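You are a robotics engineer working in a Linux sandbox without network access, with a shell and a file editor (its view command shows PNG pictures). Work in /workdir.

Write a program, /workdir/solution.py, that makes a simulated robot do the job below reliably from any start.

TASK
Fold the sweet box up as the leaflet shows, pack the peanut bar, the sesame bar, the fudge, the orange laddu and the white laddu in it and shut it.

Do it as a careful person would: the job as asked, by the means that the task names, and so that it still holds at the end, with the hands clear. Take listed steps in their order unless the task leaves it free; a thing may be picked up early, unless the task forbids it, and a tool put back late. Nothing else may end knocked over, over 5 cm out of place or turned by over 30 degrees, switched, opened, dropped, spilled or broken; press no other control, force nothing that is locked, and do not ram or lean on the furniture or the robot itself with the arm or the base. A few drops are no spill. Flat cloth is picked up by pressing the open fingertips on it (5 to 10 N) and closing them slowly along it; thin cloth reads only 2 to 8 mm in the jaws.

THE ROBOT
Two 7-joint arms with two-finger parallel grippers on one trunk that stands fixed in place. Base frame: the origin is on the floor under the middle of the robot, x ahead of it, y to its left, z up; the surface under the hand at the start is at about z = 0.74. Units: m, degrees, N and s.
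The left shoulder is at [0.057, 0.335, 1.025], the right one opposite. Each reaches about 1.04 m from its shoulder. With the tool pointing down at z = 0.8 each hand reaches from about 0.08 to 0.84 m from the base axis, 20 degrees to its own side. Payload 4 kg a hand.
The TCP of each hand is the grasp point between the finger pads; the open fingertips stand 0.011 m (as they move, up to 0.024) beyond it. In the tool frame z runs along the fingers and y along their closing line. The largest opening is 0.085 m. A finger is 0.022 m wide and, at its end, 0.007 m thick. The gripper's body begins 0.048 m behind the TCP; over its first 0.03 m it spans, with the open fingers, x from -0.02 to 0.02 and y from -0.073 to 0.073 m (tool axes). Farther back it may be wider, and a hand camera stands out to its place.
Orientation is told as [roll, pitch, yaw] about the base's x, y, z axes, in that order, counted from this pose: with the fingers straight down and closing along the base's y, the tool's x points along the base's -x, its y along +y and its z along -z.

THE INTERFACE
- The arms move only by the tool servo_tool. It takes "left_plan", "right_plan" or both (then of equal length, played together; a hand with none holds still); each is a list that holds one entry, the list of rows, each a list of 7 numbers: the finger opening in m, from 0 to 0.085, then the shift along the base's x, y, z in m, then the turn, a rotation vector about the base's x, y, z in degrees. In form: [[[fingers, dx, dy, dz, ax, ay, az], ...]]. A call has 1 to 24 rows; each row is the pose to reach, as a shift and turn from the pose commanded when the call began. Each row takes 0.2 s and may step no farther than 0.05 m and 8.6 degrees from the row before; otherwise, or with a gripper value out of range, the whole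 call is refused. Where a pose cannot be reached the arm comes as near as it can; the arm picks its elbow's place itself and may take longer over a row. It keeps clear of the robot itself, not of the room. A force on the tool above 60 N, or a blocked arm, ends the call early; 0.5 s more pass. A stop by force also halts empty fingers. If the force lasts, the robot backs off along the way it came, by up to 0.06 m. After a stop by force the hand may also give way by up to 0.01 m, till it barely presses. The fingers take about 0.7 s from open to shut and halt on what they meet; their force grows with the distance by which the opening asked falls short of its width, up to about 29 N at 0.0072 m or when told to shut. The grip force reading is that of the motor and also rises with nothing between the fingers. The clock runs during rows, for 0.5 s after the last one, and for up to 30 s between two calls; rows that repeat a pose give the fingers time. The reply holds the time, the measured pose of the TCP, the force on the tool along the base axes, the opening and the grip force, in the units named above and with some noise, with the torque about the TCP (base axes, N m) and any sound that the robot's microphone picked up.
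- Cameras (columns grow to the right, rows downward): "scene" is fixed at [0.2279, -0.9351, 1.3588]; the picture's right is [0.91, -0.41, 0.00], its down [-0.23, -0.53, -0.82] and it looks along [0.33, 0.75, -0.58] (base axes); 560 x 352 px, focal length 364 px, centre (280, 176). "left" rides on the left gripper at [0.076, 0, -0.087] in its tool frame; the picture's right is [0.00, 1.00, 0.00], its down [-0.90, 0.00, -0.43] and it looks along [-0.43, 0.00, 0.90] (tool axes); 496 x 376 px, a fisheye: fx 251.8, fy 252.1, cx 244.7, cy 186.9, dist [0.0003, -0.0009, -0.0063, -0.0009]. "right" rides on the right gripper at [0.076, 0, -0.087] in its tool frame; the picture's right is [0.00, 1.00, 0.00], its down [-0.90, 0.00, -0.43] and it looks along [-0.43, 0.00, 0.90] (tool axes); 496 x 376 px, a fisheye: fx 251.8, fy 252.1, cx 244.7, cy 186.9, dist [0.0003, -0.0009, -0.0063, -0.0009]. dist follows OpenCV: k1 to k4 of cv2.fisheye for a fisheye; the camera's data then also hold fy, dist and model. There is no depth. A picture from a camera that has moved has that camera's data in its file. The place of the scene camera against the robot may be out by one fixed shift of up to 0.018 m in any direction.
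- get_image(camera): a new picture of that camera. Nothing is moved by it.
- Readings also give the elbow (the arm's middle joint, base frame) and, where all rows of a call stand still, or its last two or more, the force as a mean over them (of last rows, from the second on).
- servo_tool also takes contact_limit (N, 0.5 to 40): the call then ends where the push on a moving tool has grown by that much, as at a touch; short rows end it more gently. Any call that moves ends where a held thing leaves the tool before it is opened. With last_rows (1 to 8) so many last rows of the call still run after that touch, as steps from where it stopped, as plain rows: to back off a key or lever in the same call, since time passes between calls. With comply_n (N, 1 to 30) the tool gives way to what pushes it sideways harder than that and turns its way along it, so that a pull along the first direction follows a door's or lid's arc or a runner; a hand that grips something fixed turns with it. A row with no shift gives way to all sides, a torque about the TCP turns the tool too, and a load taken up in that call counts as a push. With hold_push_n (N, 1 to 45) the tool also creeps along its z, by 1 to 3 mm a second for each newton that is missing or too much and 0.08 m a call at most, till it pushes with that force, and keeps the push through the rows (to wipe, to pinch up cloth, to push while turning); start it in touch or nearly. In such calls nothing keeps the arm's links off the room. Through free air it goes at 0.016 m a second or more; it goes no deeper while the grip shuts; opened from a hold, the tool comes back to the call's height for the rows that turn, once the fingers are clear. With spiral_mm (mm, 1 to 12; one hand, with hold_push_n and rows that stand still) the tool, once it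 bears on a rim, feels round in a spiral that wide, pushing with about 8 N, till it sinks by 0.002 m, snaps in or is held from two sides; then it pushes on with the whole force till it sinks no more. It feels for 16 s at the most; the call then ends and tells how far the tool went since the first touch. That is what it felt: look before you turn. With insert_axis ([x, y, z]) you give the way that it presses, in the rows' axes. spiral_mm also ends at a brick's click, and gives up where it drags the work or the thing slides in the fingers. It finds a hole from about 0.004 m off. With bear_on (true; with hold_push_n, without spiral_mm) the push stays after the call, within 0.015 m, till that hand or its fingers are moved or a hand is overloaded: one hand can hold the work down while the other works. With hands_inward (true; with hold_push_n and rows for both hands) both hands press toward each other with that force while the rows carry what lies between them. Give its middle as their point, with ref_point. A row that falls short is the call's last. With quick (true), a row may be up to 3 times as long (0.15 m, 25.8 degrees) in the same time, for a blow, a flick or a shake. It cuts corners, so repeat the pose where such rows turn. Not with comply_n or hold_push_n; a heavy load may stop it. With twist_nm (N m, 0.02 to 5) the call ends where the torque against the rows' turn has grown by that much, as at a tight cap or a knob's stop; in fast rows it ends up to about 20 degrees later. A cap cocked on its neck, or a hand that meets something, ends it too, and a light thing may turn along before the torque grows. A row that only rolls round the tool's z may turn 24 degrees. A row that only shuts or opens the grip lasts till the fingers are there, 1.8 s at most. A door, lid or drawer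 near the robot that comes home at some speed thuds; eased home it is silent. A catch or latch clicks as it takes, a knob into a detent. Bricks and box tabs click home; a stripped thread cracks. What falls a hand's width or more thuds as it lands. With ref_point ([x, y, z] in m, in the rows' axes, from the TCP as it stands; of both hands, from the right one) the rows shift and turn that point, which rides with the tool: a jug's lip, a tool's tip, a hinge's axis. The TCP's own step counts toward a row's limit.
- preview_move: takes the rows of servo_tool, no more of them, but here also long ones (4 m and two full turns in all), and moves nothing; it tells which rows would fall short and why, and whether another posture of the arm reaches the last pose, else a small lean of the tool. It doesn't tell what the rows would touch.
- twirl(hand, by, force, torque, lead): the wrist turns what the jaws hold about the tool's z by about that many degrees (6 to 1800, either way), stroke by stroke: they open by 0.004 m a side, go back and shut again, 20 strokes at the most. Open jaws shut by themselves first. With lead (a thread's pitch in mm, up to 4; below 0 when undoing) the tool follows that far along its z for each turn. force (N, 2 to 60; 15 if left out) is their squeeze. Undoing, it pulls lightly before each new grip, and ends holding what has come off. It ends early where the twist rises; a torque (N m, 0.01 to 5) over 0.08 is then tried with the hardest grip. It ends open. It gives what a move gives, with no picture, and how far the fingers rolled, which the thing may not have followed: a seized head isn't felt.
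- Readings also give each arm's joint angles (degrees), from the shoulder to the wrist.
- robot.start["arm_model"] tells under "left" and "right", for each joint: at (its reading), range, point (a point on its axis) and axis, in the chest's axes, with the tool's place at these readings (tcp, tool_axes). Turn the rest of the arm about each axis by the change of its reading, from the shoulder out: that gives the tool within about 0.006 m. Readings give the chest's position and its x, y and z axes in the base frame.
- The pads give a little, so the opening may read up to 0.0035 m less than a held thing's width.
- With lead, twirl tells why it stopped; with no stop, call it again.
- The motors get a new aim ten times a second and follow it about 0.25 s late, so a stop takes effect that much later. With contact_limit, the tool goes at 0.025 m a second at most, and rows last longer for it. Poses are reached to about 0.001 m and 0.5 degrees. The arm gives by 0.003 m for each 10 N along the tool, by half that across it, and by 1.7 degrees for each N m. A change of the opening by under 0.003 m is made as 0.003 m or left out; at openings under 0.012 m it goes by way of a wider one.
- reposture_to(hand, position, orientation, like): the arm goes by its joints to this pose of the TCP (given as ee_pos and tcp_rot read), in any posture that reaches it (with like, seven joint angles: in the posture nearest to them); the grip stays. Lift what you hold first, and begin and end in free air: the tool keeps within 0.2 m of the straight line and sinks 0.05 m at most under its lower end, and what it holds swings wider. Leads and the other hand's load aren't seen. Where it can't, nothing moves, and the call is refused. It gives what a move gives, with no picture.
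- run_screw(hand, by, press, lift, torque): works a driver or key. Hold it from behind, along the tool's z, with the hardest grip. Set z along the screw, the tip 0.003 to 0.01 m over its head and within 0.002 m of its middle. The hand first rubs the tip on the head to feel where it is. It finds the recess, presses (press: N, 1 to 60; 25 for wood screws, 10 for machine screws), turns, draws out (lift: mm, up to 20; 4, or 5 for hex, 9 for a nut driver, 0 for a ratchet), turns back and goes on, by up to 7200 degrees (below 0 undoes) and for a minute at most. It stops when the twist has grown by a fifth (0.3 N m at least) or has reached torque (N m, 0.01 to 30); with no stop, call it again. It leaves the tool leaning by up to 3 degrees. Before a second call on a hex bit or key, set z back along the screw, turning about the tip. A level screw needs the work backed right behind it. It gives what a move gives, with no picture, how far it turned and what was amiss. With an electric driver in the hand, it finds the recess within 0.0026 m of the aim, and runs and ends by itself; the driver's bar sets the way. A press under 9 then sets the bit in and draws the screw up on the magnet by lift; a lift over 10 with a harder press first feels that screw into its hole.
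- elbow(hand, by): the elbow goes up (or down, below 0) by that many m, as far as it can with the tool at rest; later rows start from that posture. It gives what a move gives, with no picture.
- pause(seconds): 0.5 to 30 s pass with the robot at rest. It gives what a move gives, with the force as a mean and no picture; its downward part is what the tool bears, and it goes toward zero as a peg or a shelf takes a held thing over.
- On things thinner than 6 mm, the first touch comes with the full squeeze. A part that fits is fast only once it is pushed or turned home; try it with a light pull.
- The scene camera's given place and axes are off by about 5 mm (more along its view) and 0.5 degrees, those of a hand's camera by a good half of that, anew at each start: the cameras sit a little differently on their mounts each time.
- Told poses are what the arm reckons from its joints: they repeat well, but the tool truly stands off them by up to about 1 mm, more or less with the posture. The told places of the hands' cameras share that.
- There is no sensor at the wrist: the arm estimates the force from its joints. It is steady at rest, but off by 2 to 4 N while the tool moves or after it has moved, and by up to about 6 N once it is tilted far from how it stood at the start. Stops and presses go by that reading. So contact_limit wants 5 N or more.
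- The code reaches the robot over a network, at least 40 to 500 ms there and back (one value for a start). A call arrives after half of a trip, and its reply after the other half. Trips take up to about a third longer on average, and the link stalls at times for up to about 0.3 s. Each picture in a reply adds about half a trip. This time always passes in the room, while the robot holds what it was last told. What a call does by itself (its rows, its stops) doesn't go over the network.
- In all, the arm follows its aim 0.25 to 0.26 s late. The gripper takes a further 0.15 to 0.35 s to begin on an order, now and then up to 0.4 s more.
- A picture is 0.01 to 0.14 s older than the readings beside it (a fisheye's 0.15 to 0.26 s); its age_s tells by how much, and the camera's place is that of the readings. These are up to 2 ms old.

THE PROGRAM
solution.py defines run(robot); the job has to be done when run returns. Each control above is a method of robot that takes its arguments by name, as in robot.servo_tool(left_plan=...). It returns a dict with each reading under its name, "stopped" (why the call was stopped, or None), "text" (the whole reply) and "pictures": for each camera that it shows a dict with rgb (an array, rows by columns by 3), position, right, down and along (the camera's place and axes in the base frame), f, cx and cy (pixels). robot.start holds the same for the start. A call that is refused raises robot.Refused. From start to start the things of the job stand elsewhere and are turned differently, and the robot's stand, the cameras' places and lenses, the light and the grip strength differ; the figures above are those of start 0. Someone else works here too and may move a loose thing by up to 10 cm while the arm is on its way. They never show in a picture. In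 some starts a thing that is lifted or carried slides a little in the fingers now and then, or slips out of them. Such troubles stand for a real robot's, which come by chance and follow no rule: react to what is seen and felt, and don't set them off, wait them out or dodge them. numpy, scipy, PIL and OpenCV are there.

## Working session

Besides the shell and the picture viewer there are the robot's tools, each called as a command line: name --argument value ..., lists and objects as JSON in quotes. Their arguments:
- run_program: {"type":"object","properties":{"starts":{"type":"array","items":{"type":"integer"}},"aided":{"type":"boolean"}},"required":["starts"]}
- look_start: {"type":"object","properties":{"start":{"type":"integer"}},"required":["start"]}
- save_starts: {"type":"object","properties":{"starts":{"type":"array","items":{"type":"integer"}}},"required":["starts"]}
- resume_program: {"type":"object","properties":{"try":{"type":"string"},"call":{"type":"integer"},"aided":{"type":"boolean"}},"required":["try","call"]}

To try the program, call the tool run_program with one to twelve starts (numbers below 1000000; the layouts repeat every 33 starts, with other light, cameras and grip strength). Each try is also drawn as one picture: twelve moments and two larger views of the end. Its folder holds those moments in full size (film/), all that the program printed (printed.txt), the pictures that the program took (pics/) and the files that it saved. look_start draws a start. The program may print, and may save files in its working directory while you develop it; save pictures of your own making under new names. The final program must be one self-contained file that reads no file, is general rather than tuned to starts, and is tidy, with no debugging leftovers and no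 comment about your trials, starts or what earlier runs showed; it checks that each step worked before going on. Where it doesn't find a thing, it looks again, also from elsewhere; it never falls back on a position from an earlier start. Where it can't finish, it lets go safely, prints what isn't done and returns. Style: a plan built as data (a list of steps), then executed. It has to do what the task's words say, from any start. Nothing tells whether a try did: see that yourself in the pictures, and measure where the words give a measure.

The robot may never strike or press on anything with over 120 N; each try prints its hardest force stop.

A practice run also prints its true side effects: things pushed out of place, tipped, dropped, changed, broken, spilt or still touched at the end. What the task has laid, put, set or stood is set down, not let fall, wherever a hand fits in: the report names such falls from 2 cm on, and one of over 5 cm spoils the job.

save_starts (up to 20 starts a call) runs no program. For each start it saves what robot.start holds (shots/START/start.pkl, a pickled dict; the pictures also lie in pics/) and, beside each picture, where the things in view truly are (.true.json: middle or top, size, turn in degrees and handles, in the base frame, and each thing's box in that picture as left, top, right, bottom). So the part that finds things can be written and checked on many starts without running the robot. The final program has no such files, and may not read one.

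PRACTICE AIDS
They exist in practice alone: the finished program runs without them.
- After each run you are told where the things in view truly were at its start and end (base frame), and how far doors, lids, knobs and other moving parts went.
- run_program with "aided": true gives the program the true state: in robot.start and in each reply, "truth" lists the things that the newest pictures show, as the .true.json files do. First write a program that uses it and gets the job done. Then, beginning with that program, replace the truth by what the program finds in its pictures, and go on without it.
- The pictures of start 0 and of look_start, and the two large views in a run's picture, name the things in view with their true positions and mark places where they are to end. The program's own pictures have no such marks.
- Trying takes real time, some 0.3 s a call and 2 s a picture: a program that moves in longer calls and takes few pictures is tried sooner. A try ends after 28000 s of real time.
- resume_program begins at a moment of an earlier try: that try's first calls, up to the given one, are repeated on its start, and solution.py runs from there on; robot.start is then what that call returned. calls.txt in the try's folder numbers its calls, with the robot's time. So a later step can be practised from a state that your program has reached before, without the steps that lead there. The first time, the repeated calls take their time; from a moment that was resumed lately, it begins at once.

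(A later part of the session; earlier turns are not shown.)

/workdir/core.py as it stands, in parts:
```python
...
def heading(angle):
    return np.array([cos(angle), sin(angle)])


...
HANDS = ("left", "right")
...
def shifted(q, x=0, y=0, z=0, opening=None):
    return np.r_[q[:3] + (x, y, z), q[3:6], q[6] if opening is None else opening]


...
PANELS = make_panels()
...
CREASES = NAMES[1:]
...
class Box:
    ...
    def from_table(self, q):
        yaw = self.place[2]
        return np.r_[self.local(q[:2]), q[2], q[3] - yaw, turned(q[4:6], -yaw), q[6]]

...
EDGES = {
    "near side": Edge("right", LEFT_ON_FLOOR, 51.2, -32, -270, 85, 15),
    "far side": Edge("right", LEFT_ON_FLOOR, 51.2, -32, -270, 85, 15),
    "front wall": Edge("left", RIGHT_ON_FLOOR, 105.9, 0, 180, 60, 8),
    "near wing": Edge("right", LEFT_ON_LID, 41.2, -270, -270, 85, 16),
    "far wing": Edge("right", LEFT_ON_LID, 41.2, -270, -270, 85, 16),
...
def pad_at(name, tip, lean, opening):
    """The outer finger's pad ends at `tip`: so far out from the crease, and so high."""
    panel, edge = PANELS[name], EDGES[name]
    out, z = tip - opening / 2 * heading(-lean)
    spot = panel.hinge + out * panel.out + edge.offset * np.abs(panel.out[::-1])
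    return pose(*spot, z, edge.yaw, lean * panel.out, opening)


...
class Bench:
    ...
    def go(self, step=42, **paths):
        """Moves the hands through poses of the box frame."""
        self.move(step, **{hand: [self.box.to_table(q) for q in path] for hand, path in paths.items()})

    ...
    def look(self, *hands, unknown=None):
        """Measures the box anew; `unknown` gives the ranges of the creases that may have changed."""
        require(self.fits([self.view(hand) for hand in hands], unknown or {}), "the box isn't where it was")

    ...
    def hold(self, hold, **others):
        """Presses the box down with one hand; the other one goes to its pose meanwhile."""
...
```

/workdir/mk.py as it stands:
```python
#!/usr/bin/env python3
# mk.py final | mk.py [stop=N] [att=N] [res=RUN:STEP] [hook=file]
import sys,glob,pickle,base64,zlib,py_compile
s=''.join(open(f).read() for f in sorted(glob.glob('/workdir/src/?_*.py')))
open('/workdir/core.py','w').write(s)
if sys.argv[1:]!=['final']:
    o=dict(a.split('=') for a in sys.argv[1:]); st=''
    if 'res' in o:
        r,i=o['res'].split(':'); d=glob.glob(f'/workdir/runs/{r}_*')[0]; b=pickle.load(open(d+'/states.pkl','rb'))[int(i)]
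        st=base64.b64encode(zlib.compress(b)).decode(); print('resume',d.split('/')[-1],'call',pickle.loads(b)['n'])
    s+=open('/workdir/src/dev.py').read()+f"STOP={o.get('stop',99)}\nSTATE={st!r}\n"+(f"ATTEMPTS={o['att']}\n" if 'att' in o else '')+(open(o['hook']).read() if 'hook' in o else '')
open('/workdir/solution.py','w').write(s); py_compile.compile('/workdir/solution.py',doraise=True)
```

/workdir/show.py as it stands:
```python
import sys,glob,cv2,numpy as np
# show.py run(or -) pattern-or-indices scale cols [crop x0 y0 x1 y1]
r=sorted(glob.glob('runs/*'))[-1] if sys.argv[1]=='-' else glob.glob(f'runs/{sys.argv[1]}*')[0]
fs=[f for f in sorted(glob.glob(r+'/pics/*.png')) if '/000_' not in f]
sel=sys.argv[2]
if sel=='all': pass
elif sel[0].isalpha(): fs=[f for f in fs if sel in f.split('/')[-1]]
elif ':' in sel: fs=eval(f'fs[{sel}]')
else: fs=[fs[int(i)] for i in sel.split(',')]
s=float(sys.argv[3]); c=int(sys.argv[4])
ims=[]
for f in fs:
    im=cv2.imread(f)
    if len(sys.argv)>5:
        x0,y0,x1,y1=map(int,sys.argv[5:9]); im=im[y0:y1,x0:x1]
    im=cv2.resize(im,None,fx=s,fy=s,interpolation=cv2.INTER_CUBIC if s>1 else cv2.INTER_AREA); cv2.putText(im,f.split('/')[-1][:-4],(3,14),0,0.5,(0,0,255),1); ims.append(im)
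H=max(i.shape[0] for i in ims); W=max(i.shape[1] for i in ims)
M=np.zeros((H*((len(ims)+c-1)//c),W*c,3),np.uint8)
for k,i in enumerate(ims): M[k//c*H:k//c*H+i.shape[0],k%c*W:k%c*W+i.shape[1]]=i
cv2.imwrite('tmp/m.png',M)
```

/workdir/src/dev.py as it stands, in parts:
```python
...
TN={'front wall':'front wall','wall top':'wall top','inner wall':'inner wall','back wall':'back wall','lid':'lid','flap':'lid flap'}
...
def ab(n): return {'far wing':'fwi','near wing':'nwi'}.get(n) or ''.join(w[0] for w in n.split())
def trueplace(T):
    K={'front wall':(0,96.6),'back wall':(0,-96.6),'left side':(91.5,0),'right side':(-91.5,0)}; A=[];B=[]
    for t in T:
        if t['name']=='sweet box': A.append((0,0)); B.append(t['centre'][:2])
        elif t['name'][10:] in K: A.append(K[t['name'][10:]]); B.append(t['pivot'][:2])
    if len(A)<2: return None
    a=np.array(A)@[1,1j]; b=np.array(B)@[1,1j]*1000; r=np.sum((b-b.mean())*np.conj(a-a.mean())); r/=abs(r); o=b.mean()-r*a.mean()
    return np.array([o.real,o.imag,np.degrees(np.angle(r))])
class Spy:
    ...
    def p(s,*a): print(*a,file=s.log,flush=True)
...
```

run_program --starts '[0,2,19]' --aided true

```text
start 0: the program ran to its end; ended at 74 s after 62 calls; force stops 0; side effects: wj box is still touched; picture: runs/034_start0/film.png
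truly, at the start (base frame, m): sweet box middle [0.576, -0.261, 0.741], turned -168.0 degrees; peanut bar middle [0.748, 0.195, 0.75], turned -121.0 degrees; sweet box inside top [0.576, -0.262, 0.743], turned -168.0 degrees; sesame bar middle [0.549, 0.277, 0.75], turned 161.0 degrees; fudge middle [0.521, 0.137, 0.751], turned 123.0 degrees; orange laddu middle [0.523, 0.026, 0.756], turned -5.0 degrees; white laddu middle [0.687, 0.113, 0.756], turned 163.0 degrees; sweet box front wall middle [0.551, -0.141, 0.741], turned to -0.0 degrees (shut 90.0, open 0.0); sweet box right front ear middle [0.437, -0.165, 0.741], turned to -0.0 degrees (shut 90.0, open 0.0); sweet box wall top middle [0.545, -0.113, 0.741], turned to -0.0 degrees (shut 90.0, open 0.0); sweet box right side middle [0.461, -0.285, 0.741], turned to 0.0 degrees (shut 90.0, open 0.0); sweet box inner wall middle [0.539, -0.085, 0.741], turned to 0.0 degrees (shut 90.0, open 0.0); sweet box left front ear middle [0.666, -0.117, 0.741], turned to -0.0 degrees (shut 90.0, open 0.0); sweet box left side middle [0.691, -0.237, 0.741], turned to 0.0 degrees (shut 90.0, open 0.0); sweet box back wall middle [0.601, -0.38, 0.741], turned to -0.0 degrees (shut 90.0, open 0.0); sweet box right back ear middle [0.486, -0.404, 0.741], turned to 0.0 degrees (shut 90.0, open 0.0)
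truly, at the end (base frame, m): sweet box middle [0.554, -0.216, 0.741], turned -172.0 degrees; peanut bar middle [0.748, 0.195, 0.75], turned -121.0 degrees; sweet box inside top [0.554, -0.218, 0.743], turned -172.0 degrees; white laddu middle [0.687, 0.113, 0.756], turned 163.0 degrees; sweet box right side middle [0.438, -0.231, 0.742], turned to 1.4 degrees (shut 90.0, open 0.0); sweet box front wall middle [0.538, -0.095, 0.742], turned to 0.1 degrees (shut 90.0, open 0.0); sweet box wall top middle [0.534, -0.066, 0.742], turned to -0.0 degrees (shut 90.0, open 0.0); sweet box right back ear middle [0.454, -0.352, 0.742], turned to 0.0 degrees (shut 90.0, open 0.0); sweet box right front ear middle [0.422, -0.11, 0.742], turned to 0.1 degrees (shut 90.0, open 0.0); sweet box left side middle [0.67, -0.2, 0.742], turned to 0.0 degrees (shut 90.0, open 0.0); sweet box left front ear middle [0.654, -0.079, 0.742], turned to 0.0 degrees (shut 90.0, open 0.0); sweet box back wall middle [0.57, -0.337, 0.741], turned to 0.0 degrees (shut 90.0, open 0.0); sweet box right lid wing middle [0.48, -0.471, 0.742], turned to 0.0 degrees (shut 90.0, open 0.0); sweet box left back ear middle [0.686, -0.321, 0.742], turned to 0.0 degrees (shut 90.0, open 0.0); sweet box lid middle [0.585, -0.453, 0.741], turned to -0.0 degrees (shut 90.0, open 0.0); sweet box left lid wing middle [0.692, -0.442, 0.742], turned to 0.0 degrees (shut 90.0, open 0.0)
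truly, parts that move: sweet box front wall turns from 90 (shut) to 0 (open) degrees: -0 at the start, -0 to 0.1 on the way, 0.1 at the end; sweet box right front ear turns from 90 (shut) to 0 (open) degrees: -0 at the start, -0 to 0.1 on the way, 0.1 at the end; sweet box wall top turns from 90 (shut) to 0 (open) degrees: -0 at the start, -0 to -0 on the way, -0 at the end; sweet box right side turns from 90 (shut) to 0 (open) degrees: 0 at the start, 0 to 1.4 on the way, 1.4 at the end; sweet box inner wall turns from 90 (shut) to 0 (open) degrees: 0 at the start, 0 to 0 on the way, -0 at the end; sweet box left front ear turns from 90 (shut) to 0 (open) degrees: -0 at the start, -0 to -0 on the way, 0 at the end; sweet box left side turns from 90 (shut) to 0 (open) degrees: 0 at the start, 0 to 0 on the way, 0 at the end; sweet box back wall turns from 90 (shut) to 0 (open) degrees: -0 at the start, -0 to -0 on the way, 0 at the end

start 2: the program ran to its end; ended at 130 s after 73 calls; force stops 0; side effects: none; picture: runs/034_start2/film.png
truly, at the start (base frame, m): sweet box middle [0.699, 0.042, 0.741], turned 146.0 degrees; peanut bar middle [0.701, 0.398, 0.75], turned 28.0 degrees; sweet box inside top [0.698, 0.04, 0.743], turned 146.0 degrees; sesame bar middle [0.572, 0.317, 0.75], turned 32.0 degrees; fudge middle [0.706, 0.286, 0.751], turned 118.0 degrees; orange laddu middle [0.493, -0.027, 0.756], turned 18.0 degrees; white laddu middle [0.469, 0.102, 0.756], turned 9.0 degrees; sweet box lid middle [0.565, -0.157, 0.741], turned to 0.0 degrees (shut 90.0, open 0.0); sweet box right lid wing middle [0.475, -0.1, 0.741], turned to 0.0 degrees (shut 90.0, open 0.0); sweet box lid flap middle [0.502, -0.25, 0.741], turned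 to 0.0 degrees (shut 90.0, open 0.0); sweet box back wall middle [0.631, -0.06, 0.741], turned to -0.0 degrees (shut 90.0, open 0.0); sweet box right back ear middle [0.534, 0.006, 0.741], turned to 0.0 degrees (shut 90.0, open 0.0); sweet box left lid wing middle [0.652, -0.219, 0.741], turned to 0.0 degrees (shut 90.0, open 0.0); sweet box left back ear middle [0.728, -0.125, 0.741], turned to 0.0 degrees (shut 90.0, open 0.0); sweet box right front ear middle [0.671, 0.209, 0.741], turned to -0.0 degrees (shut 90.0, open 0.0); sweet box right side middle [0.602, 0.107, 0.741], turned to 0.0 degrees (shut 90.0, open 0.0)
truly, at the end (base frame, m): sweet box middle [0.537, -0.2, 0.742], turned 178.0 degrees; peanut bar middle [0.701, 0.398, 0.75], turned 28.0 degrees; sweet box inside top [0.537, -0.201, 0.743], turned 178.0 degrees; sesame bar middle [0.572, 0.317, 0.75], turned 32.0 degrees; fudge middle [0.706, 0.286, 0.751], turned 118.0 degrees; orange laddu middle [0.511, 0.161, 0.756], turned 28.0 degrees; white laddu middle [0.469, 0.102, 0.756], turned 9.0 degrees; sweet box lid middle [0.53, -0.439, 0.741], turned to -0.0 degrees (shut 90.0, open 0.0); sweet box front wall middle [0.541, -0.077, 0.742], turned to 0.0 degrees (shut 90.0, open 0.0); sweet box wall top middle [0.542, -0.048, 0.742], turned to 0.0 degrees (shut 90.0, open 0.0); sweet box inner wall middle [0.543, -0.02, 0.742], turned to 0.0 degrees (shut 90.0, open 0.0); sweet box right lid wing middle [0.423, -0.439, 0.742], turned to 0.1 degrees (shut 90.0, open 0.0); sweet box back wall middle [0.533, -0.322, 0.742], turned to 0.0 degrees (shut 90.0, open 0.0); sweet box left lid wing middle [0.637, -0.446, 0.742], turned to 0.1 degrees (shut 90.0, open 0.0); sweet box right front ear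 middle [0.424, -0.073, 0.742], turned to 0.0 degrees (shut 90.0, open 0.0); sweet box right side middle [0.42, -0.196, 0.742], turned to 0.0 degrees (shut 90.0, open 0.0)
truly, parts that move: sweet box lid turns from 90 (shut) to 0 (open) degrees: 0 at the start, 0 to 0 on the way, -0 at the end; sweet box right lid wing turns from 90 (shut) to 0 (open) degrees: 0 at the start, 0 to 0.1 on the way, 0.1 at the end; sweet box lid flap turns from 90 (shut) to 0 (open) degrees: 0 at the start, 0 to 0.1 on the way, 0.1 at the end; sweet box back wall turns from 90 (shut) to 0 (open) degrees: -0 at the start, -0 to -0 on the way, 0 at the end; sweet box right back ear turns from 90 (shut) to 0 (open) degrees: 0 at the start, 0 to 0 on the way, 0 at the end; sweet box left lid wing turns from 90 (shut) to 0 (open) degrees: 0 at the start, 0 to 0.1 on the way, 0.1 at the end; sweet box left back ear turns from 90 (shut) to 0 (open) degrees: 0 at the start, 0 to 0 on the way, 0 at the end; sweet box right front ear turns from 90 (shut) to 0 (open) degrees: -0 at the start, -0 to -0 on the way, 0 at the end

start 19: the program ran to its end; ended at 81 s after 63 calls; force stops 0; side effects: wj box is still touched; picture: runs/034_start19/film.png
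truly, at the start (base frame, m): sweet box middle [0.613, -0.16, 0.741], turned 179.0 degrees; peanut bar middle [0.688, 0.139, 0.75], turned -86.0 degrees; sweet box inside top [0.613, -0.162, 0.743], turned 179.0 degrees; sesame bar middle [0.655, 0.297, 0.75], turned -92.0 degrees; fudge middle [0.493, 0.278, 0.751], turned 94.0 degrees; orange laddu middle [0.519, 0.138, 0.756], turned 178.0 degrees; white laddu middle [0.795, 0.105, 0.756], turned 117.0 degrees; sweet box right side middle [0.496, -0.158, 0.741], turned to 0.0 degrees (shut 90.0, open 0.0); sweet box right front ear middle [0.498, -0.036, 0.741], turned to -0.0 degrees (shut 90.0, open 0.0); sweet box right back ear middle [0.495, -0.28, 0.741], turned to 0.0 degrees (shut 90.0, open 0.0); sweet box front wall middle [0.615, -0.038, 0.741], turned to -0.0 degrees (shut 90.0, open 0.0); sweet box wall top middle [0.615, -0.009, 0.741], turned to -0.0 degrees (shut 90.0, open 0.0); sweet box inner wall middle [0.616, 0.02, 0.741], turned to 0.0 degrees (shut 90.0, open 0.0); sweet box back wall middle [0.612, -0.282, 0.741], turned to -0.0 degrees (shut 90.0, open 0.0); sweet box left side middle [0.73, -0.162, 0.741], turned to 0.0 degrees (shut 90.0, open 0.0); sweet box left front ear middle [0.732, -0.039, 0.741], turned to -0.0 degrees (shut 90.0, open 0.0)
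truly, at the end (base frame, m): sweet box middle [0.57, -0.194, 0.741], turned -174.0 degrees; peanut bar middle [0.688, 0.139, 0.75], turned -86.0 degrees; sweet box inside top [0.57, -0.195, 0.743], turned -174.0 degrees; sesame bar middle [0.655, 0.297, 0.75], turned -92.0 degrees; white laddu middle [0.795, 0.105, 0.756], turned 117.0 degrees; sweet box right side middle [0.453, -0.206, 0.742], turned to 0.1 degrees (shut 90.0, open 0.0); sweet box front wall middle [0.557, -0.072, 0.742], turned to 0.0 degrees (shut 90.0, open 0.0); sweet box wall top middle [0.554, -0.043, 0.742], turned to -0.0 degrees (shut 90.0, open 0.0); sweet box right back ear middle [0.466, -0.327, 0.742], turned to 0.0 degrees (shut 90.0, open 0.0); sweet box right front ear middle [0.44, -0.084, 0.742], turned to 0.1 degrees (shut 90.0, open 0.0); sweet box left side middle [0.686, -0.182, 0.742], turned to 0.0 degrees (shut 90.0, open 0.0); sweet box left front ear middle [0.673, -0.06, 0.742], turned to 0.0 degrees (shut 90.0, open 0.0); sweet box back wall middle [0.582, -0.315, 0.742], turned to 0.0 degrees (shut 90.0, open 0.0); sweet box right lid wing middle [0.488, -0.446, 0.742], turned to 0.1 degrees (shut 90.0, open 0.0); sweet box left back ear middle [0.699, -0.303, 0.742], turned to 0.1 degrees (shut 90.0, open 0.0); sweet box lid middle [0.595, -0.432, 0.742], turned to -0.0 degrees (shut 90.0, open 0.0)
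truly, parts that move: sweet box right side turns from 90 (shut) to 0 (open) degrees: 0 at the start, 0 to 0.1 on the way, 0.1 at the end; sweet box right front ear turns from 90 (shut) to 0 (open) degrees: -0 at the start, -0 to 0.1 on the way, 0.1 at the end; sweet box right back ear turns from 90 (shut) to 0 (open) degrees: 0 at the start, 0 to 0 on the way, 0 at the end; sweet box front wall turns from 90 (shut) to 0 (open) degrees: -0 at the start, -0 to -0 on the way, 0 at the end; sweet box wall top turns from 90 (shut) to 0 (open) degrees: -0 at the start, -0 to -0 on the way, -0 at the end; sweet box inner wall turns from 90 (shut) to 0 (open) degrees: 0 at the start, 0 to 0 on the way, -0 at the end; sweet box back wall turns from 90 (shut) to 0 (open) degrees: -0 at the start, -0 to -0 on the way, 0 at the end; sweet box left side turns from 90 (shut) to 0 (open) degrees: 0 at the start, 0 to 0 on the way, 0 at the end
```

```bash
cd /workdir && ./lg 3 | grep -v calibrate
```

```text
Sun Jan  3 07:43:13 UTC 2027
## /workdir/runs/034_start0
== 0 find the blank (call 0, t 0)
 V11 1229 0.92 at [ 576.1 -260.1 11.8] err [ 0.1 0.5 -0.2]
 V cal [-2.2, 2.3, 3.9, -0.2, -0.2, 0.2, 0.1, 0.1] [-1.9, 2.3, -0.3, 0.1, -0.2, -0.1, -0.8, 0.5]
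== 1 find the sweets (call 11, t 12)
  12 survey:2 t17 L 29.2 453.4 219.3|168 -25 5 w85.0 R -188.0 -1.3 219.1|-192 -25 5 w85.0
  15 find_sweets:5 t18 L 29.2 453.4 219.3|168 -25 5 w85.0
 S16 peanut 0.91 e[0, 0] sesame 0.90 e[0, 0] fudge 0.80 e[-1, 0] orange 0.95 e[0, 1] white 0.98 e[-1, 1]
  17 find_sweets:5 t23 L 215.6 414.1 218.8|168 -24 5 w85.0
 S18 peanut 0.91 e[0, 0] sesame 0.90 e[0, 0] fudge 0.80 e[-1, 0] orange 0.95 e[0, 1] white 0.98 e[-1, 1]
== 2 clear the work place (call 18, t 23) edge 374.0 work [ 530.         -218.52308982    0.        ]
== 3 lay the blank straight (call 18, t 23)
  19 lay_straight:6 t30 L -0.7 59.6 90.3|112 -12 30 w0.0 g23 R -0.2 -230.0 90.3|-225 0 0 w0.0 g23
 V21 321 0.83 at [ 576.2 -260.3 11.8] err [ 0.2 0.4 -0.2]
  22 lay_straight:10 t32 L -0.3 59.9 17.2|112 -12 30 w0.0 g24 R -0.4 -229.8 11.4|-225 0 0 w0.0 g24
  23 lay_straight:11 t33 L 0.6 59.7 8.5|112 -12 30 w0.0 g18 fl(-3 4 9) R -0.1 -229.9 2.4|-225 0 0 w0.0 g19 fr(-3 0 11)
  24 lay_straight:13 t35 L -23.2 106.2 8.5|100 -6 32 w0.0 g19 fl(1 -3 7) R -78.9 -177.9 2.5|-237 -1 0 w0.0 g18 fr(4 -4 10)
  25 lay_straight:15 t36 L -0.1 59.8 90.1|112 -12 30 w0.0 g23 R -0.5 -229.8 90.7|-225 0 0 w0.0 g24
 V27 307 0.83 at [ 535.3 -226.5 3.3] err [-0.4 0.2 0.1]
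  28 lay_straight:6 t38 L -0.1 60.0 90.4|112 -12 30 w0.0 g23 R -0.5 -229.7 90.3|-225 0 0 w0.0 g24
 V30 316 0.82 at [ 535.5 -226.7 3.3] err [-0.2 0. 0.1]
  31 lay_straight:10 t40 L -0.5 59.3 17.5|112 -12 30 w0.0 g24 R -0.5 -230.2 10.9|-225 0 0 w0.0 g24
  32 lay_straight:11 t41 L 0.4 59.8 8.4|112 -12 30 w0.0 g19 fl(-4 4 9) R -0.3 -230.3 2.3|-225 0 0 w0.0 g20 fr(-2 0 10)
  33 lay_straight:13 t42 L -1.0 64.8 8.7|109 -10 32 w0.0 g19 fl(-1 -2 7) R -13.4 -224.3 2.6|-229 -1 0 w0.0 g20 fr(5 -3 8)
  34 lay_straight:15 t44 L -0.1 59.9 90.0|112 -12 30 w0.0 g23 R -0.4 -230.5 90.2|-225 0 0 w0.0 g23
 V36 304 0.82 at [ 531.3 -221.3 1.5] err [-0.3 0.3 -0. ]
  37 lay_straight:6 t46 L 0.1 60.1 90.2|112 -12 30 w0.0 g23 R -0.1 -230.1 90.2|-225 0 0 w0.0 g24
 V39 311 0.81 at [ 531. -221.7 1.6] err [-0.7 0. 0.1]
== 4 fold the near side up (call 39, t 46)
  40 hold:6 t49 L -0.7 45.6 18.2|90 0 35 w0.0 g23 R -110.6 -32.2 78.2|-270 -4 0 w84.8
  41 hold:7 t50 L 0.4 44.4 8.8|90 0 35 w0.0 g19 fl(-6 7 20)
  42 hold:15 t51 L 0.4 44.5 8.9|90 -1 36 w0.0 g19 fl(0 -1 18)
  43 hold:15 t52 L 0.4 44.5 8.9|90 -1 36 w0.0 g19 fl(-1 0 22)
 V45 216 0.67 at [ 532.4 -220.9 1.3] err [-0. 1.9 -0. ]
  46 prise:8 t53 fl(-1 1 22) R -110.9 -31.7 10.2|-270 -4 0 w84.8
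  47 prise:10 t55 fl(-1 3 24) R -96.7 -33.2 1.8|-270 -3 0 w85.0 g2 fr(-8 -2 2)
  48 prise:15 t56 fl(2 2 22) R -90.4 -34.2 1.8|-270 -3 0 w85.0 g2 fr(-13 -4 4)
  49 prise:15 t57 fl(3 3 22) R -88.0 -34.6 1.7|-270 -2 0 w85.0 fr(-13 -4 4)
  50 prise:22 t61 fl(4 4 22) R -71.7 -32.3 26.7|-270 -4 0 w84.8
  51 prise:23 t63 fl(4 4 23) R -110.7 -32.3 14.0|-270 -4 0 w84.8
 V53 130 0.56 at [ 544.7 -219.5 4.8] err [-0.3 -0.7 0.1]
  54 prise:8 t64 fl(4 4 23) R -110.2 -32.1 11.1|-270 -4 0 w84.8
  55 prise:10 t66 fl(5 3 23) R -96.5 -32.9 1.6|-270 -3 0 w85.0 g1 fr(-13 -3 3)
  56 prise:15 t67 fl(5 4 23) R -93.3 -33.5 1.2|-270 -2 0 w85.0 g2 fr(-16 -6 5)
  57 prise:15 t68 fl(5 5 23) R -92.6 -33.8 1.4|-269 -2 0 w85.0 g2 fr(-17 -6 6)
  58 prise:22 t72 fl(6 5 23) R -73.8 -32.2 26.3|-270 -4 0 w84.8
  59 prise:23 t73 fl(6 5 23) R -110.4 -32.1 14.3|-270 -4 0 w84.8
 V61 133 0.57 at [ 553.3 -216. 7.9] err [-0.7 0. 0.3]
XX 61 fold the near side up: the near side stays flat
XX FAILED
## /workdir/runs/034_start19
== 0 find the blank (call 0, t 0)
!! reposture [-27.6, 34.1, -64.7, 84.7, 31.0, 80.9, 141.7] None
 V12 1408 0.91 at [ 613.1 -159.1 -0.7] err [ 0.1 0.9 -0.2]
 V cal [0.9, -3.0, -4.4, 0.3, -0.1, -0.1, -0.4, 0.3] [-2.4, -1.0, 5.4, 0.0, -0.2, 0.0, -0.8, 0.4]
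== 1 find the sweets (call 12, t 19)
  13 survey:2 t23 L -106.0 348.4 219.1|181 -25 -1 w85.0 R -218.5 -144.1 218.8|-179 -25 0 w85.0
  16 find_sweets:5 t24 L -105.8 348.2 218.9|181 -25 -1 w85.0
 S17 peanut 0.92 e[0, 1] sesame 0.92 e[-1, 2] fudge 0.77 e[-2, 2] orange 0.93 e[-1, 2] white 0.96 e[-1, 2]
  18 find_sweets:5 t30 L 84.8 350.0 219.2|181 -25 0 w85.0
 S19 peanut 0.92 e[0, 1] sesame 0.92 e[-1, 2] fudge 0.77 e[-2, 2] orange 0.93 e[-1, 2] white 0.98 e[-1, 1]
== 2 clear the work place (call 19, t 30) edge 422.0 work [ 537. -200.    0.]
== 3 lay the blank straight (call 19, t 30)
  20 lay_straight:6 t36 L -0.5 60.8 90.5|112 -12 30 w0.0 g26 fl(1 3 1) R -0.3 -230.6 89.8|-225 0 0 w0.0 g26
 V22 364 0.91 at [ 612.5 -159. -0.7] err [-0.5 1. -0.1]
  23 lay_straight:10 t38 L -0.6 60.3 18.0|112 -12 30 w0.0 g26 R 0.3 -230.7 10.9|-225 0 0 w0.0 g26
  24 lay_straight:11 t39 L 0.3 60.1 8.0|112 -13 30 w0.0 g22 fl(-2 2 11) R -0.3 -230.2 2.1|-225 0 0 w0.0 g22 fr(-4 1 11)
  25 lay_straight:13 t41 L -70.9 19.1 8.1|112 -13 30 w0.0 g22 fl(5 4 8) R -67.8 -270.4 2.4|-225 -1 0 w0.0 g22 fr(5 3 9)
  26 lay_straight:15 t42 L -0.1 60.2 90.9|112 -12 30 w0.0 g25 R -0.5 -230.1 90.1|-225 0 0 w0.0 g26
 V28 341 0.93 at [ 550.4 -196.5 -0.6] err [-0.8 0.8 0.1]
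  29 lay_straight:6 t45 L 0.2 60.7 90.5|112 -12 30 w0.0 g26 R -0.1 -230.5 90.2|-225 0 0 w0.0 g26
 V31 347 0.87 at [ 550.8 -196.5 -0.7] err [-0.2 0.9 -0.1]
  32 lay_straight:10 t46 L -0.2 60.9 17.8|112 -12 30 w0.0 g26 R -0.4 -230.5 11.6|-225 0 0 w0.0 g26
  33 lay_straight:11 t48 L 0.1 60.2 8.1|112 -12 30 w0.0 g22 fl(-1 3 11) R 0.2 -230.2 2.1|-225 0 0 w0.0 g22 fr(-4 0 13)
  34 lay_straight:13 t49 L -9.2 57.8 8.6|112 -13 30 w0.0 g22 fl(6 4 8) R -7.0 -233.2 2.4|-225 -1 0 w0.0 g22 fr(3 2 11)
  35 lay_straight:15 t51 L -0.4 60.2 90.3|112 -12 30 w0.0 g25 fl(2 3 0) R -0.3 -230.8 90.2|-225 0 0 w0.0 g25
 V37 353 0.92 at [ 5.421e+02 -1.995e+02 -4.000e-01] err [-0.9 0.9 0.2]
  38 lay_straight:6 t53 L -0.3 60.8 90.5|112 -12 30 w0.0 g25 fl(-1 3 1) R 0.1 -230.3 90.1|-225 0 0 w0.0 g26
 V40 343 0.86 at [ 5.421e+02 -1.994e+02 -4.000e-01] err [-0.9 0.9 0.2]
== 4 fold the near side up (call 40, t 53)
  41 hold:6 t56 L -1.1 44.9 19.1|90 0 35 w0.0 g26 R -110.4 -32.4 78.2|-270 -4 0 w85.0
  42 hold:7 t58 L 1.1 44.1 8.4|90 -1 35 w0.0 g22 fl(-4 8 21)
  43 hold:15 t59 L 1.1 44.2 8.6|90 -1 36 w0.0 g22 fl(2 -1 18)
  44 hold:15 t59 L 1.0 44.2 8.5|90 -1 36 w0.0 g23 fl(-2 2 23)
 V46 249 0.73 at [ 5.431e+02 -1.990e+02 -5.000e-01] err [-0.3 2. -0.1]
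  47 prise:8 t61 fl(-2 2 23) R -111.3 -32.5 11.2|-270 -4 0 w85.0
  48 prise:10 t63 fl(1 3 21) R -94.0 -34.2 1.5|-270 -3 0 w85.0 fr(-7 -1 1)
  49 prise:15 t64 fl(2 3 21) R -89.4 -34.3 1.1|-270 -3 0 w85.0 fr(-12 -2 3)
  50 prise:15 t65 fl(3 5 20) R -87.5 -34.7 0.8|-270 -3 0 w85.0 fr(-12 -2 1)
  51 prise:22 t68 fl(4 5 20) R -73.4 -32.3 27.4|-270 -4 0 w85.0
  52 prise:23 t70 fl(4 5 20) R -109.9 -32.9 14.2|-270 -4 0 w85.0
 V54 135 0.55 at [ 555.9 -194.9 2.3] err [-0.9 2.7 -0. ]
  55 prise:8 t71 fl(4 5 20) R -111.5 -32.6 10.8|-270 -4 0 w85.0
  56 prise:10 t73 fl(5 5 21) R -95.4 -34.0 1.4|-270 -3 0 w85.0 fr(-13 -2 4)
  57 prise:15 t74 fl(6 6 20) R -89.8 -34.8 0.6|-269 -3 0 w85.0 fr(-15 -5 3)
  58 prise:15 t75 fl(6 6 20) R -89.5 -34.8 0.4|-269 -2 0 w85.0 fr(-18 -4 4)
  59 prise:22 t79 fl(8 6 21) R -71.5 -32.7 26.3|-270 -4 0 w85.0
  60 prise:23 t80 fl(8 6 21) R -109.7 -33.1 13.8|-270 -4 0 w85.0
 V62 149 0.63 at [ 569.1 -191.1 5.9] err [-0.9 2.7 -0. ]
XX 62 fold the near side up: the near side stays flat
XX FAILED
## /workdir/runs/034_start2
== 0 find the blank (call 0, t 0)
!! reposture [-28.0, 34.4, -65.3, 84.6, 31.2, 81.1, 141.9] None
 V12 1439 0.91 at [700.1 42.4 -34.1] err [ 1.1 0.4 -0.1]
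 V cal [2.6, -0.6, -3.5, 0.3, -0.5, 0.2, -0.1, 0.5] [1.0, 5.9, 3.7, -0.2, -0.1, -0.0, -0.2, 0.4]
== 1 find the sweets (call 12, t 31)
  13 survey:2 t37 L -238.6 17.0 219.0|214 -21 -14 w85.0 R -63.1 -456.1 218.4|-146 -21 -14 w85.0
  16 find_sweets:5 t39 L -238.4 17.0 219.2|214 -20 -14 w85.0 fr(2 1 3)
 S17 peanut 0.91 e[-1, 0] sesame 0.91 e[0, 1] fudge 0.86 e[0, 1] orange 0.81 e[-1, 1] white 0.94 e[-1, 2]
  18 find_sweets:5 t45 L -80.4 123.8 218.5|214 -20 -14 w85.0 fr(3 1 1)
 S19 peanut 0.91 e[-1, 0] sesame 0.91 e[0, 1] fudge 0.86 e[0, 1] orange 0.81 e[-1, 1] white 0.94 e[-1, 2]
== 2 clear the work place (call 19, t 45) edge 402.0 work [ 530. -200.    0.]
  20 find_again:8 t51 L -167.5 -170.4 89.9|175 -10 1 w85.0 fr(3 1 3)
 S21 orange 0.84 e[-1, 1]
  22 carry:5 t55 L -134.2 -173.1 46.1|184 1 0 w61.2
  23 carry:6 t57 L -134.9 -174.0 10.5|184 0 0 w61.2
  24 carry:7 t59 L -134.2 -173.4 11.0|184 0 0 w39.6 g5
  25 carry:10 t62 L -224.9 -7.3 47.1|194 0 0 w39.6 g5
  26 carry:11 t64 L -224.9 -8.1 11.5|194 0 0 w39.6 g5
  27 carry:13 t66 L -225.0 -7.2 90.7|194 0 0 w47.6
== 3 lay the blank straight (call 27, t 66)
  28 lay_straight:6 t70 L -0.0 59.8 90.3|112 -12 30 w0.0 g25 R 0.2 -229.7 89.9|-225 0 0 w0.0 g24 fr(1 -2 3)
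 V30 326 0.82 at [699.7 42.6 -34.1] err [ 0.7 0.6 -0. ]
  31 lay_straight:10 t73 L -0.3 60.1 16.9|112 -12 30 w0.0 g25 R -0.2 -230.2 10.9|-225 0 0 w0.0 g24
  32 lay_straight:11 t75 L 0.3 60.2 9.1|112 -12 30 w0.0 g21 fl(-3 -1 8) R 0.0 -230.0 2.4|-225 0 0 w0.0 g20 fr(-1 -3 10)
  33 lay_straight:13 t80 L -35.2 -242.8 9.3|146 -27 18 w0.0 g21 fl(0 3 8) R 125.1 -482.2 2.4|-191 0 0 w0.0 g21 fr(-2 6 12)
  34 lay_straight:15 t82 L 0.0 60.4 90.9|112 -12 30 w0.0 g25 R -0.3 -229.9 90.7|-225 0 0 w0.0 g24
 V36 360 0.88 at [ 558.2 -172.8 -8.3] err [-0.7 0.5 0.1]
  37 lay_straight:6 t86 L 0.1 59.8 90.3|112 -12 30 w0.0 g25 R 0.2 -229.9 89.8|-225 0 0 w0.0 g25
 V39 341 0.83 at [ 558.3 -172.7 -8.3] err [-0.7 0.7 0. ]
  40 lay_straight:10 t89 L 0.1 58.8 17.6|112 -12 30 w0.0 g25 R 0.6 -229.7 11.0|-225 0 0 w0.0 g25
  41 lay_straight:11 t90 L 0.1 59.7 9.1|112 -12 30 w0.0 g21 fl(-4 3 9) R 0.0 -229.4 2.4|-225 0 0 w0.0 g21 fr(-3 0 13)
  42 lay_straight:13 t92 L -28.2 29.5 9.0|121 -17 28 w0.0 g21 fl(2 1 7) R 10.4 -255.4 2.4|-217 0 0 w0.0 g21 fr(-1 4 14)
  43 lay_straight:15 t94 L -0.1 60.0 90.5|112 -12 30 w0.0 g25 R -0.4 -230.3 90.3|-225 0 0 w0.0 g24
 V45 346 0.83 at [ 543.2 -195.1 -3.4] err [-0.9 0.6 0.1]
  46 lay_straight:6 t98 L -0.0 60.6 90.5|112 -12 30 w0.0 g25 R 0.6 -230.0 89.9|-225 0 0 w0.0 g25
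 V48 347 0.84 at [ 543.4 -195.1 -3.5] err [-0.6 0.6 0.1]
  49 lay_straight:10 t100 L -0.3 59.8 17.8|112 -12 30 w0.0 g25 R 0.7 -230.4 11.4|-225 0 0 w0.0 g26
  50 lay_straight:11 t102 L -0.2 60.0 9.2|112 -12 30 w0.0 g21 fl(-4 2 10) R -0.4 -230.0 2.7|-225 0 0 w0.0 g21 fr(-3 0 13)
  51 lay_straight:13 t104 L -11.8 54.4 9.0|116 -14 29 w0.0 g21 fl(2 2 7) R 1.8 -232.9 2.5|-222 0 0 w0.0 g21 fr(-3 3 15)
  52 lay_straight:15 t106 L -0.4 59.4 91.0|112 -12 30 w0.0 g26 R 0.4 -229.9 90.3|-225 0 0 w0.0 g25
 V54 352 0.84 at [ 539.3 -197.9 -2.2] err [-0.6 0.8 0.2]
  55 lay_straight:6 t109 L 0.2 60.2 90.0|112 -12 30 w0.0 g25 R -0.3 -230.1 90.2|-225 0 0 w0.0 g25
 V57 349 0.85 at [ 539.4 -198. -2.2] err [-0.6 0.6 0.2]
  58 lay_straight:10 t112 L -0.4 59.9 17.6|112 -12 30 w0.0 g25 R 0.7 -230.4 11.3|-225 0 0 w0.0 g25
  59 lay_straight:11 t113 L 0.4 59.5 8.9|112 -12 30 w0.0 g20 fl(-4 3 9) R 0.4 -229.8 2.6|-225 0 0 w0.0 g21 fr(-3 -1 11)
  60 lay_straight:13 t115 L -6.1 57.9 9.3|114 -14 30 w0.0 g21 fl(4 1 8) R 0.6 -230.2 2.6|-223 0 0 w0.0 g21 fr(-3 1 12)
  61 lay_straight:15 t116 L -0.4 59.6 91.0|112 -12 30 w0.0 g25 R 0.5 -230.3 90.6|-225 0 0 w0.0 g25
 V63 355 0.84 at [ 538. -198.3 -1.9] err [-0.6 1.1 0.1]
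  64 lay_straight:6 t120 L -0.2 59.8 90.7|112 -12 30 w0.0 g25 R 0.3 -229.5 90.3|-225 0 0 w0.0 g25
 V66 343 0.83 at [ 537.9 -198.4 -1.9] err [-0.8 0.9 0.1]
  67 lay_straight:10 t123 L -0.5 59.9 18.4|112 -12 30 w0.0 g25 R 0.7 -230.0 11.1|-225 0 0 w0.0 g25
  68 lay_straight:11 t124 L 0.0 59.8 9.1|112 -12 30 w0.0 g21 fl(-3 3 9) R 1.0 -230.0 2.8|-225 0 0 w0.0 g20 fr(-2 0 10)
  69 lay_straight:13 t126 L -4.6 58.6 9.5|114 -14 30 w0.0 g21 fl(4 0 7) R 1.1 -230.3 2.8|-223 0 0 w0.0 g22 fr(-4 3 12)
  70 lay_straight:15 t128 L -0.9 60.1 90.4|112 -12 30 w0.0 g25 R -0.4 -229.9 90.0|-225 0 0 w0.0 g25
 V72 345 0.82 at [ 536.7 -198.9 -1.7] err [-0.4 0.8 0. ]
XX 72 lay the blank straight: the blank doesn't slide into place
XX FAILED
```

```bash
cd /workdir && grep -n "def lift4" -A32 *.py | head -70; cat runs/024*/log.txt | head -60
```

```text
box.py:136:def lift4(x,h,name,L,off,yaw,goal,p=12):
box.py-137-    _,hp,u,_=PANELS[name]; u=np.array(u,float); v=np.abs(u[::-1])
box.py-138-    def T(r,a,lean=4,dz=0):
box.py-139-        c=np.array([r*cosd(a)-42.5*cosd(lean),r*sind(a)+42.5*sind(lean)+dz])
box.py-140-        return np.r_[np.array(hp)+u*c[0]+v*off,c[1],yaw,u*lean,85]
box.py-141-    x.go(**{h:[T(L+10,0,dz=90),T(L+10,0,dz=8)]})
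box.py-142-    x.go(**{h:[T(L+6,0,dz=-.5),T(L-p,0,dz=-.5)]},v=4,tag='push')
box.py-143-    for _ in range(2):
box.py-144-        e=16-x.f(h)[:2]@u
box.py-145-        if e>2: p=min(p+e/1.0,22); x.go(**{h:T(L-p,0,dz=-.5)},v=4,tag='push')
box.py-146-    sh=L-42.5-(x.toq(h,*x.meas(h),85)[:2]-hp)@u; x.p('shift',sh); U=np.r_[u,0,0,0,0,0]
box.py-147-    E=lambda a:T(L,a,dz=-.4*(p-sh)*sind(a))-U*(sh+(p-sh)*np.interp(a,(20,60),(1,.6)))
box.py-148-    x.go(**{h:[E(a) for a in range(10,61,10)]},v=6,tag='60'); x.truth()
box.py-149-    x.go(**{h:[E(45),E(30),T(L+8,25),T(L+8,0,dz=1)]},v=8,tag='rest'); x.truth(); trueframe(x)
box.py-150-    def P(a,**k):
box.py-151-        k.setdefault('push',np.interp(a,(18,30,50,80),(3,8,5,0)))
box.py-152-        return pad(name,L,a,off,yaw,lean=np.interp(a,(60,90),(10,0)),depth=np.interp(a,(50,90),(L*.3,9)),**k)
box.py-153-    x.go(**{h:[T(L-2,0,10,1)]+[P(a) for a in range(18,91,12)]},v=8,tag='90'); x.truth()
box.py-154-    x.go(**{h:[P(a) for a in list(range(100,goal,15))+[goal]]},v=10,tag='arc'); x.truth()
box.py-155-    return P
box.py-156-def lidpad(b,lean,yaw=-270,w=70,r=234,depth=18):
box.py-157-    return paddle('back',r,b,0,yaw,lean,depth,0,w)
box.py-158-def flappinch(b,l,f,w,yaw=-180,depth=20):
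box.py-159-    R,t=ptf('flap',{'back':b,'lid':l,'flap':f})
box.py-160-    return np.r_[R@[0,-372.5+depth,1.5]+t,yaw,0,b+l+f-90,w]
box.py-161-def onlid(b,l,r,lam,w,gap=0,yaw=-180):
box.py-162-    """front finger's tip on the lid's outer face, r from the lid hinge; wrist leans to -Y by lam"""
box.py-163-    R,t=ptf('lid',{'back':b,'lid':l}); p=R@[0,-147.5-r,-gap]+t; e=np.array([0,cosd(lam),sind(lam)])
box.py-164-    c=w/2+(6.5 if e@R[:,2]>0 else 0)
box.py-165-    return np.r_[p-e*c,yaw,0,-lam,w]
box.py-166-def straddle(al,zb=35,push=0,down=0,yaw=-180):
box.py-167-    lam=al+np.degrees(np.arcsin(((52.4-zb)*cosd(al)+1.5-1.5*sind(al)-down)/85))
box.py-168-    return np.r_[0,-98.1+push+42.5*cosd(lam),zb+42.5*sind(lam),yaw,0,-lam,85]
 t=266 fl(-1 0 -0) R 8.6 -391.4 119.9 |-269 -0 -0 w70.4 fr(2 -1 -1)
 t=268 L 19.3 -194.8 17.7 |120 -18 32 w0.0 fl(-1 -0 0) fr(2 -1 -1)
hold t=269 L 21.4 -197.0 8.9 |120 -18 32 w0.0 fl(-4 4 16) fr(2 -1 -1)
force t=270 L 21.3 -197.0 9.0 |120 -19 33 w0.0 fl(-2 2 17) fr(2 -1 -1)
force t=270 L 21.4 -196.9 9.1 |120 -19 33 w0.0 fl(-1 1 19) fr(2 -1 -1)
frame [ 0.5487 -0.1318] -1.7 6
 t=273 fl(-1 1 19) R -94.0 -274.7 9.4 |-270 -4 -0 w85.1 fr(1 -2 -1)
push t=275 fl(-0 1 19) R -85.7 -275.4 1.9 |-270 -3 -0 w85.7 fr(-10 -2 6)
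15 t=276 fl(1 1 18) R -83.0 -275.7 10.7 |-270 -5 -0 w85.7 fr(-8 -4 -4)
     T box[-1.  1.  2.] y1 t0 bw=-0 iw=95 l=0 lbe=75 lf=0 llw=88 ls=89 rbe=77 rlw=9 rs=89 wt=84
40 t=277 fl(1 1 18) R -71.4 -274.9 29.9 |-270 -8 0 w85.1 fr(-1 -1 -2)
     T box[-1.  1.  2.] y1 t0 bw=-0 iw=95 l=0 lbe=75 lf=0 llw=88 ls=89 rbe=77 rlw=0 rs=89 wt=84
90 t=279 fl(1 1 18) R -46.1 -274.9 33.7 |-270 -0 -0 w85.1 fr(1 -0 0)
     T box[-1.  1.  2.] y1 t0 bw=-0 iw=95 l=0 lbe=75 lf=0 llw=88 ls=89 rbe=77 rlw=0 rs=89 wt=84
arc t=280 fl(1 1 18) R -12.8 -274.8 8.3 |-270 -0 -0 w85.1 fr(0 -1 -0)
     T box[-1.  1.  2.] y1 t0 bw=-0 iw=95 l=0 lbe=75 lf=0 llw=88 ls=89 rbe=77 rlw=0 rs=89 wt=84
crease t=281 fl(1 1 18) R -12.6 -275.0 2.7 |-270 -0 -0 w85.1 fr(-0 -0 1)
     T box[-1.  1.  2.] y1 t0 bw=-0 iw=95 l=0 lbe=75 lf=0 llw=88 ls=89 rbe=77 rlw=0 rs=89 wt=84
back t=283 fl(1 1 18) R -57.9 -275.4 36.1 |-270 -6 0 w85.1 fr(1 -1 -1)
     T box[-1.  1.  2.] y1 t0 bw=-0 iw=95 l=0 lbe=75 lf=0 llw=88 ls=89 rbe=77 rlw=0 rs=89 wt=84
 t=285 L 12.8 -189.9 90.2 |120 -18 32 w0.0 fl(-2 0 1) R -57.3 -275.0 90.5 |-270 -5 0 w85.1 fr(1 -0 -1)
 t=286 L -0.2 -196.1 18.5 |120 -18 32 w0.0 fl(-3 0 0) fr(1 -0 -0)
hold t=287 L 1.3 -197.2 9.1 |120 -18 33 w0.0 fl(-6 6 19) fr(1 0 -0)
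force t=288 L 1.3 -197.2 9.2 |120 -19 33 w0.0 fl(-3 2 22) fr(1 0 -1)
force t=289 L 1.3 -197.1 9.2 |120 -19 34 w0.0 fl(-1 2 24) fr(1 -0 -1)
frame [ 0.5452 -0.1298] -1.1 6
 t=293 fl(-2 3 24) R 0.4 -337.7 9.4 |-180 0 -4 w85.1 fr(2 -2 -0)
push t=295 fl(-1 2 24) R -0.3 -330.6 2.7 |-180 -0 -3 w85.7 fr(1 -13 0)
15 t=296 fl(-1 3 24) R -0.2 -329.0 13.7 |-180 -0 -5 w85.7 fr(0 -13 -2)
     T box[-0. -0.  2.] y0 t0 bw=-0 iw=95 l=0 lbe=75 lf=13 llw=88 ls=89 rbe=77 rlw=0 rs=89 wt=84
40 t=297 fl(-1 3 24) R -0.4 -321.7 31.7 |-180 -0 -7 w85.7 fr(1 -9 1)
     T box[-0. -0.  2.] y0 t0 bw=-0 iw=95 l=0 lbe=75 lf=37 llw=88 ls=89 rbe=77 rlw=0 rs=89 wt=84
90 t=299 fl(-1 2 24) R -0.3 -294.3 41.7 |-180 -0 1 w85.7 fr(-1 -7 13)
     T box[-0. -0.  2.] y0 t0 bw=-0 iw=95 l=0 lbe=75 lf=81 llw=88 ls=89 rbe=77 rlw=0 rs=89 wt=84
arc t=300 fl(-1 2 24) R -0.3 -281.1 39.1 |-180 -0 1 w86.4 fr(-1 -1 7)
     T box[-0. -0.  2.] y0 t0 bw=-0 iw=95 l=0 lbe=75 lf=107 llw=88 ls=89 rbe=77 rlw=0 rs=89 wt=84
back t=301 fl(-1 2 24) R -0.4 -331.0 30.3 |-180 -0 -8 w85.1 fr(0 -0 -0)
     T box[-0. -0.  2.] y0 t0 bw=-0 iw=95 l=0 lbe=75 lf=41 llw=88 ls=89 rbe=77 rlw=0 rs=89 wt=84
 t=303 L -4.2 -192.6 90.3 |120 -18 32 w0.0 fl(-1 -0 -1) R 0.1 -331.7 89.8 |-180 -0 -8 w85.1 fr(1 -1 -0)
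     T box[-3.  4.  1.] y-1 t0 bw=-0 l=-0 lbe=75 lf=41 llw=88 ls=89 rbe=77 rlw=0 rs=89 wt=84
```

```bash
cd /workdir && ls runs/034_start0/pics | tail -8; python3 show.py 034_start0 -5,-4,-3,-2 1 2
```

```text
062_right.json
062_right.png
071_left.json
071_left.png
072_right.json
072_right.png
073_scene.json
073_scene.png
```

View /workdir/tmp/m.png

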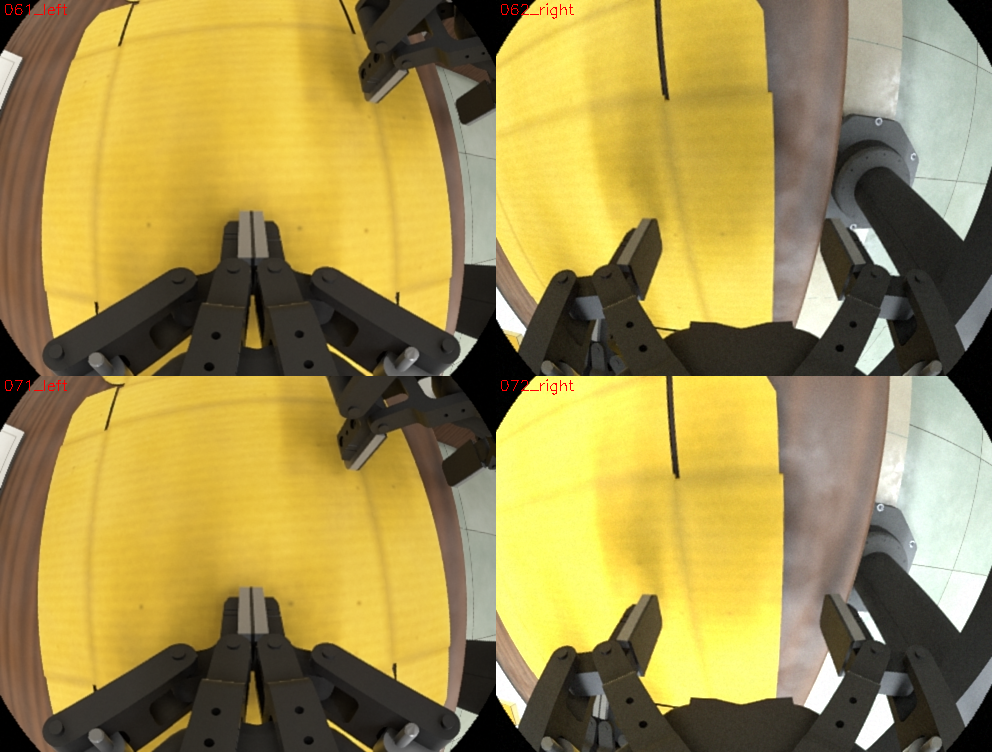

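```bash
cd /workdir
cat >> src/dev.py <<'E'
def TR(job,spy,tag=''):
    T=spy.last.get('truth') or []; tp=trueplace(T); A={t['name'][10:]:t['now'] for t in T if 'now' in t}
    spy.p(' T',tag,(tp-job.box.place).round(1) if tp is not None else '',*[f"{ab(n)}={A[TN[n]]:.0f}" for n in CREASES if abs(A.get(TN[n],0))>0.9]); return {n:A[TN[n]] for n in CREASES if TN[n] in A},tp
E
cat > h1.py <<'E'
def HOOK(job,spy):
    for name,trials in (('near side',[(12,22),(15,22),(18,22),(21,22)]),('far side',[(12,40),(15,40),(18,40),(21,40)])):
        edge,out=EDGES[name],PANELS[name].out
        def pad(angle,inward,z=0.0): return pad_at(name,edge.length*heading(angle)+(-inward,z),2,edge.opening)
        for inward,first in trials:
            job.holding=None
            job.hold(edge.hold,right=pad(0,-10,75)); job.look(*HANDS)
            job.go(right=[pad(0,-8,8)]); job.go(5,right=[pad(0,-4,-0.5)])
            h=job.box.from_table(job.arms.aim['left']); h2=shifted(h,*(6*out))
            job.go(46,right=[pad(0,inward/2,-.5),pad(0,inward,-.5),pad(0,inward,-.5),pad(first,inward,-2),pad(50,inward*.8,-4),pad(60,inward*.6,-4)],left=[h,h2,h2,h2,h2,h])
            TR(job,spy,f'{inward} {first}')
            job.go(15,right=[pad(45,5),pad(25,-10),pad(12,-10)])
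            A,tp=TR(job,spy); job.box.angle[name]=A[name]; job.box.place=tp
            if A[name]>12: break
E
./mk.py att=1 res=034_start0:4 stop=4 hook=h1.py 2>&1 | tail -1; sed -i "s/f'\/workdir\/runs\/{r}_\*'/f'\/workdir\/runs\/{r}'/" mk.py; ./mk.py att=1 res=034_start0:4 stop=4 hook=h1.py
```

```text
IndexError: list index out of range
resume 034_start0 call 39
```

```bash
cd /workdir && sed -n 36,44p runs/034_start0/calls.txt | cut -c1-150; wc -l runs/034_start0/calls.txt
```

```text
36 44.0 s get_image
37 46.0 s servo_tool
38 46.1 s get_image
39 46.2 s get_image
40 49.0 s servo_tool
41 50.1 s servo_tool
42 51.1 s servo_tool
43 51.9 s servo_tool
44 52.0 s get_image
62 runs/034_start0/calls.txt
```

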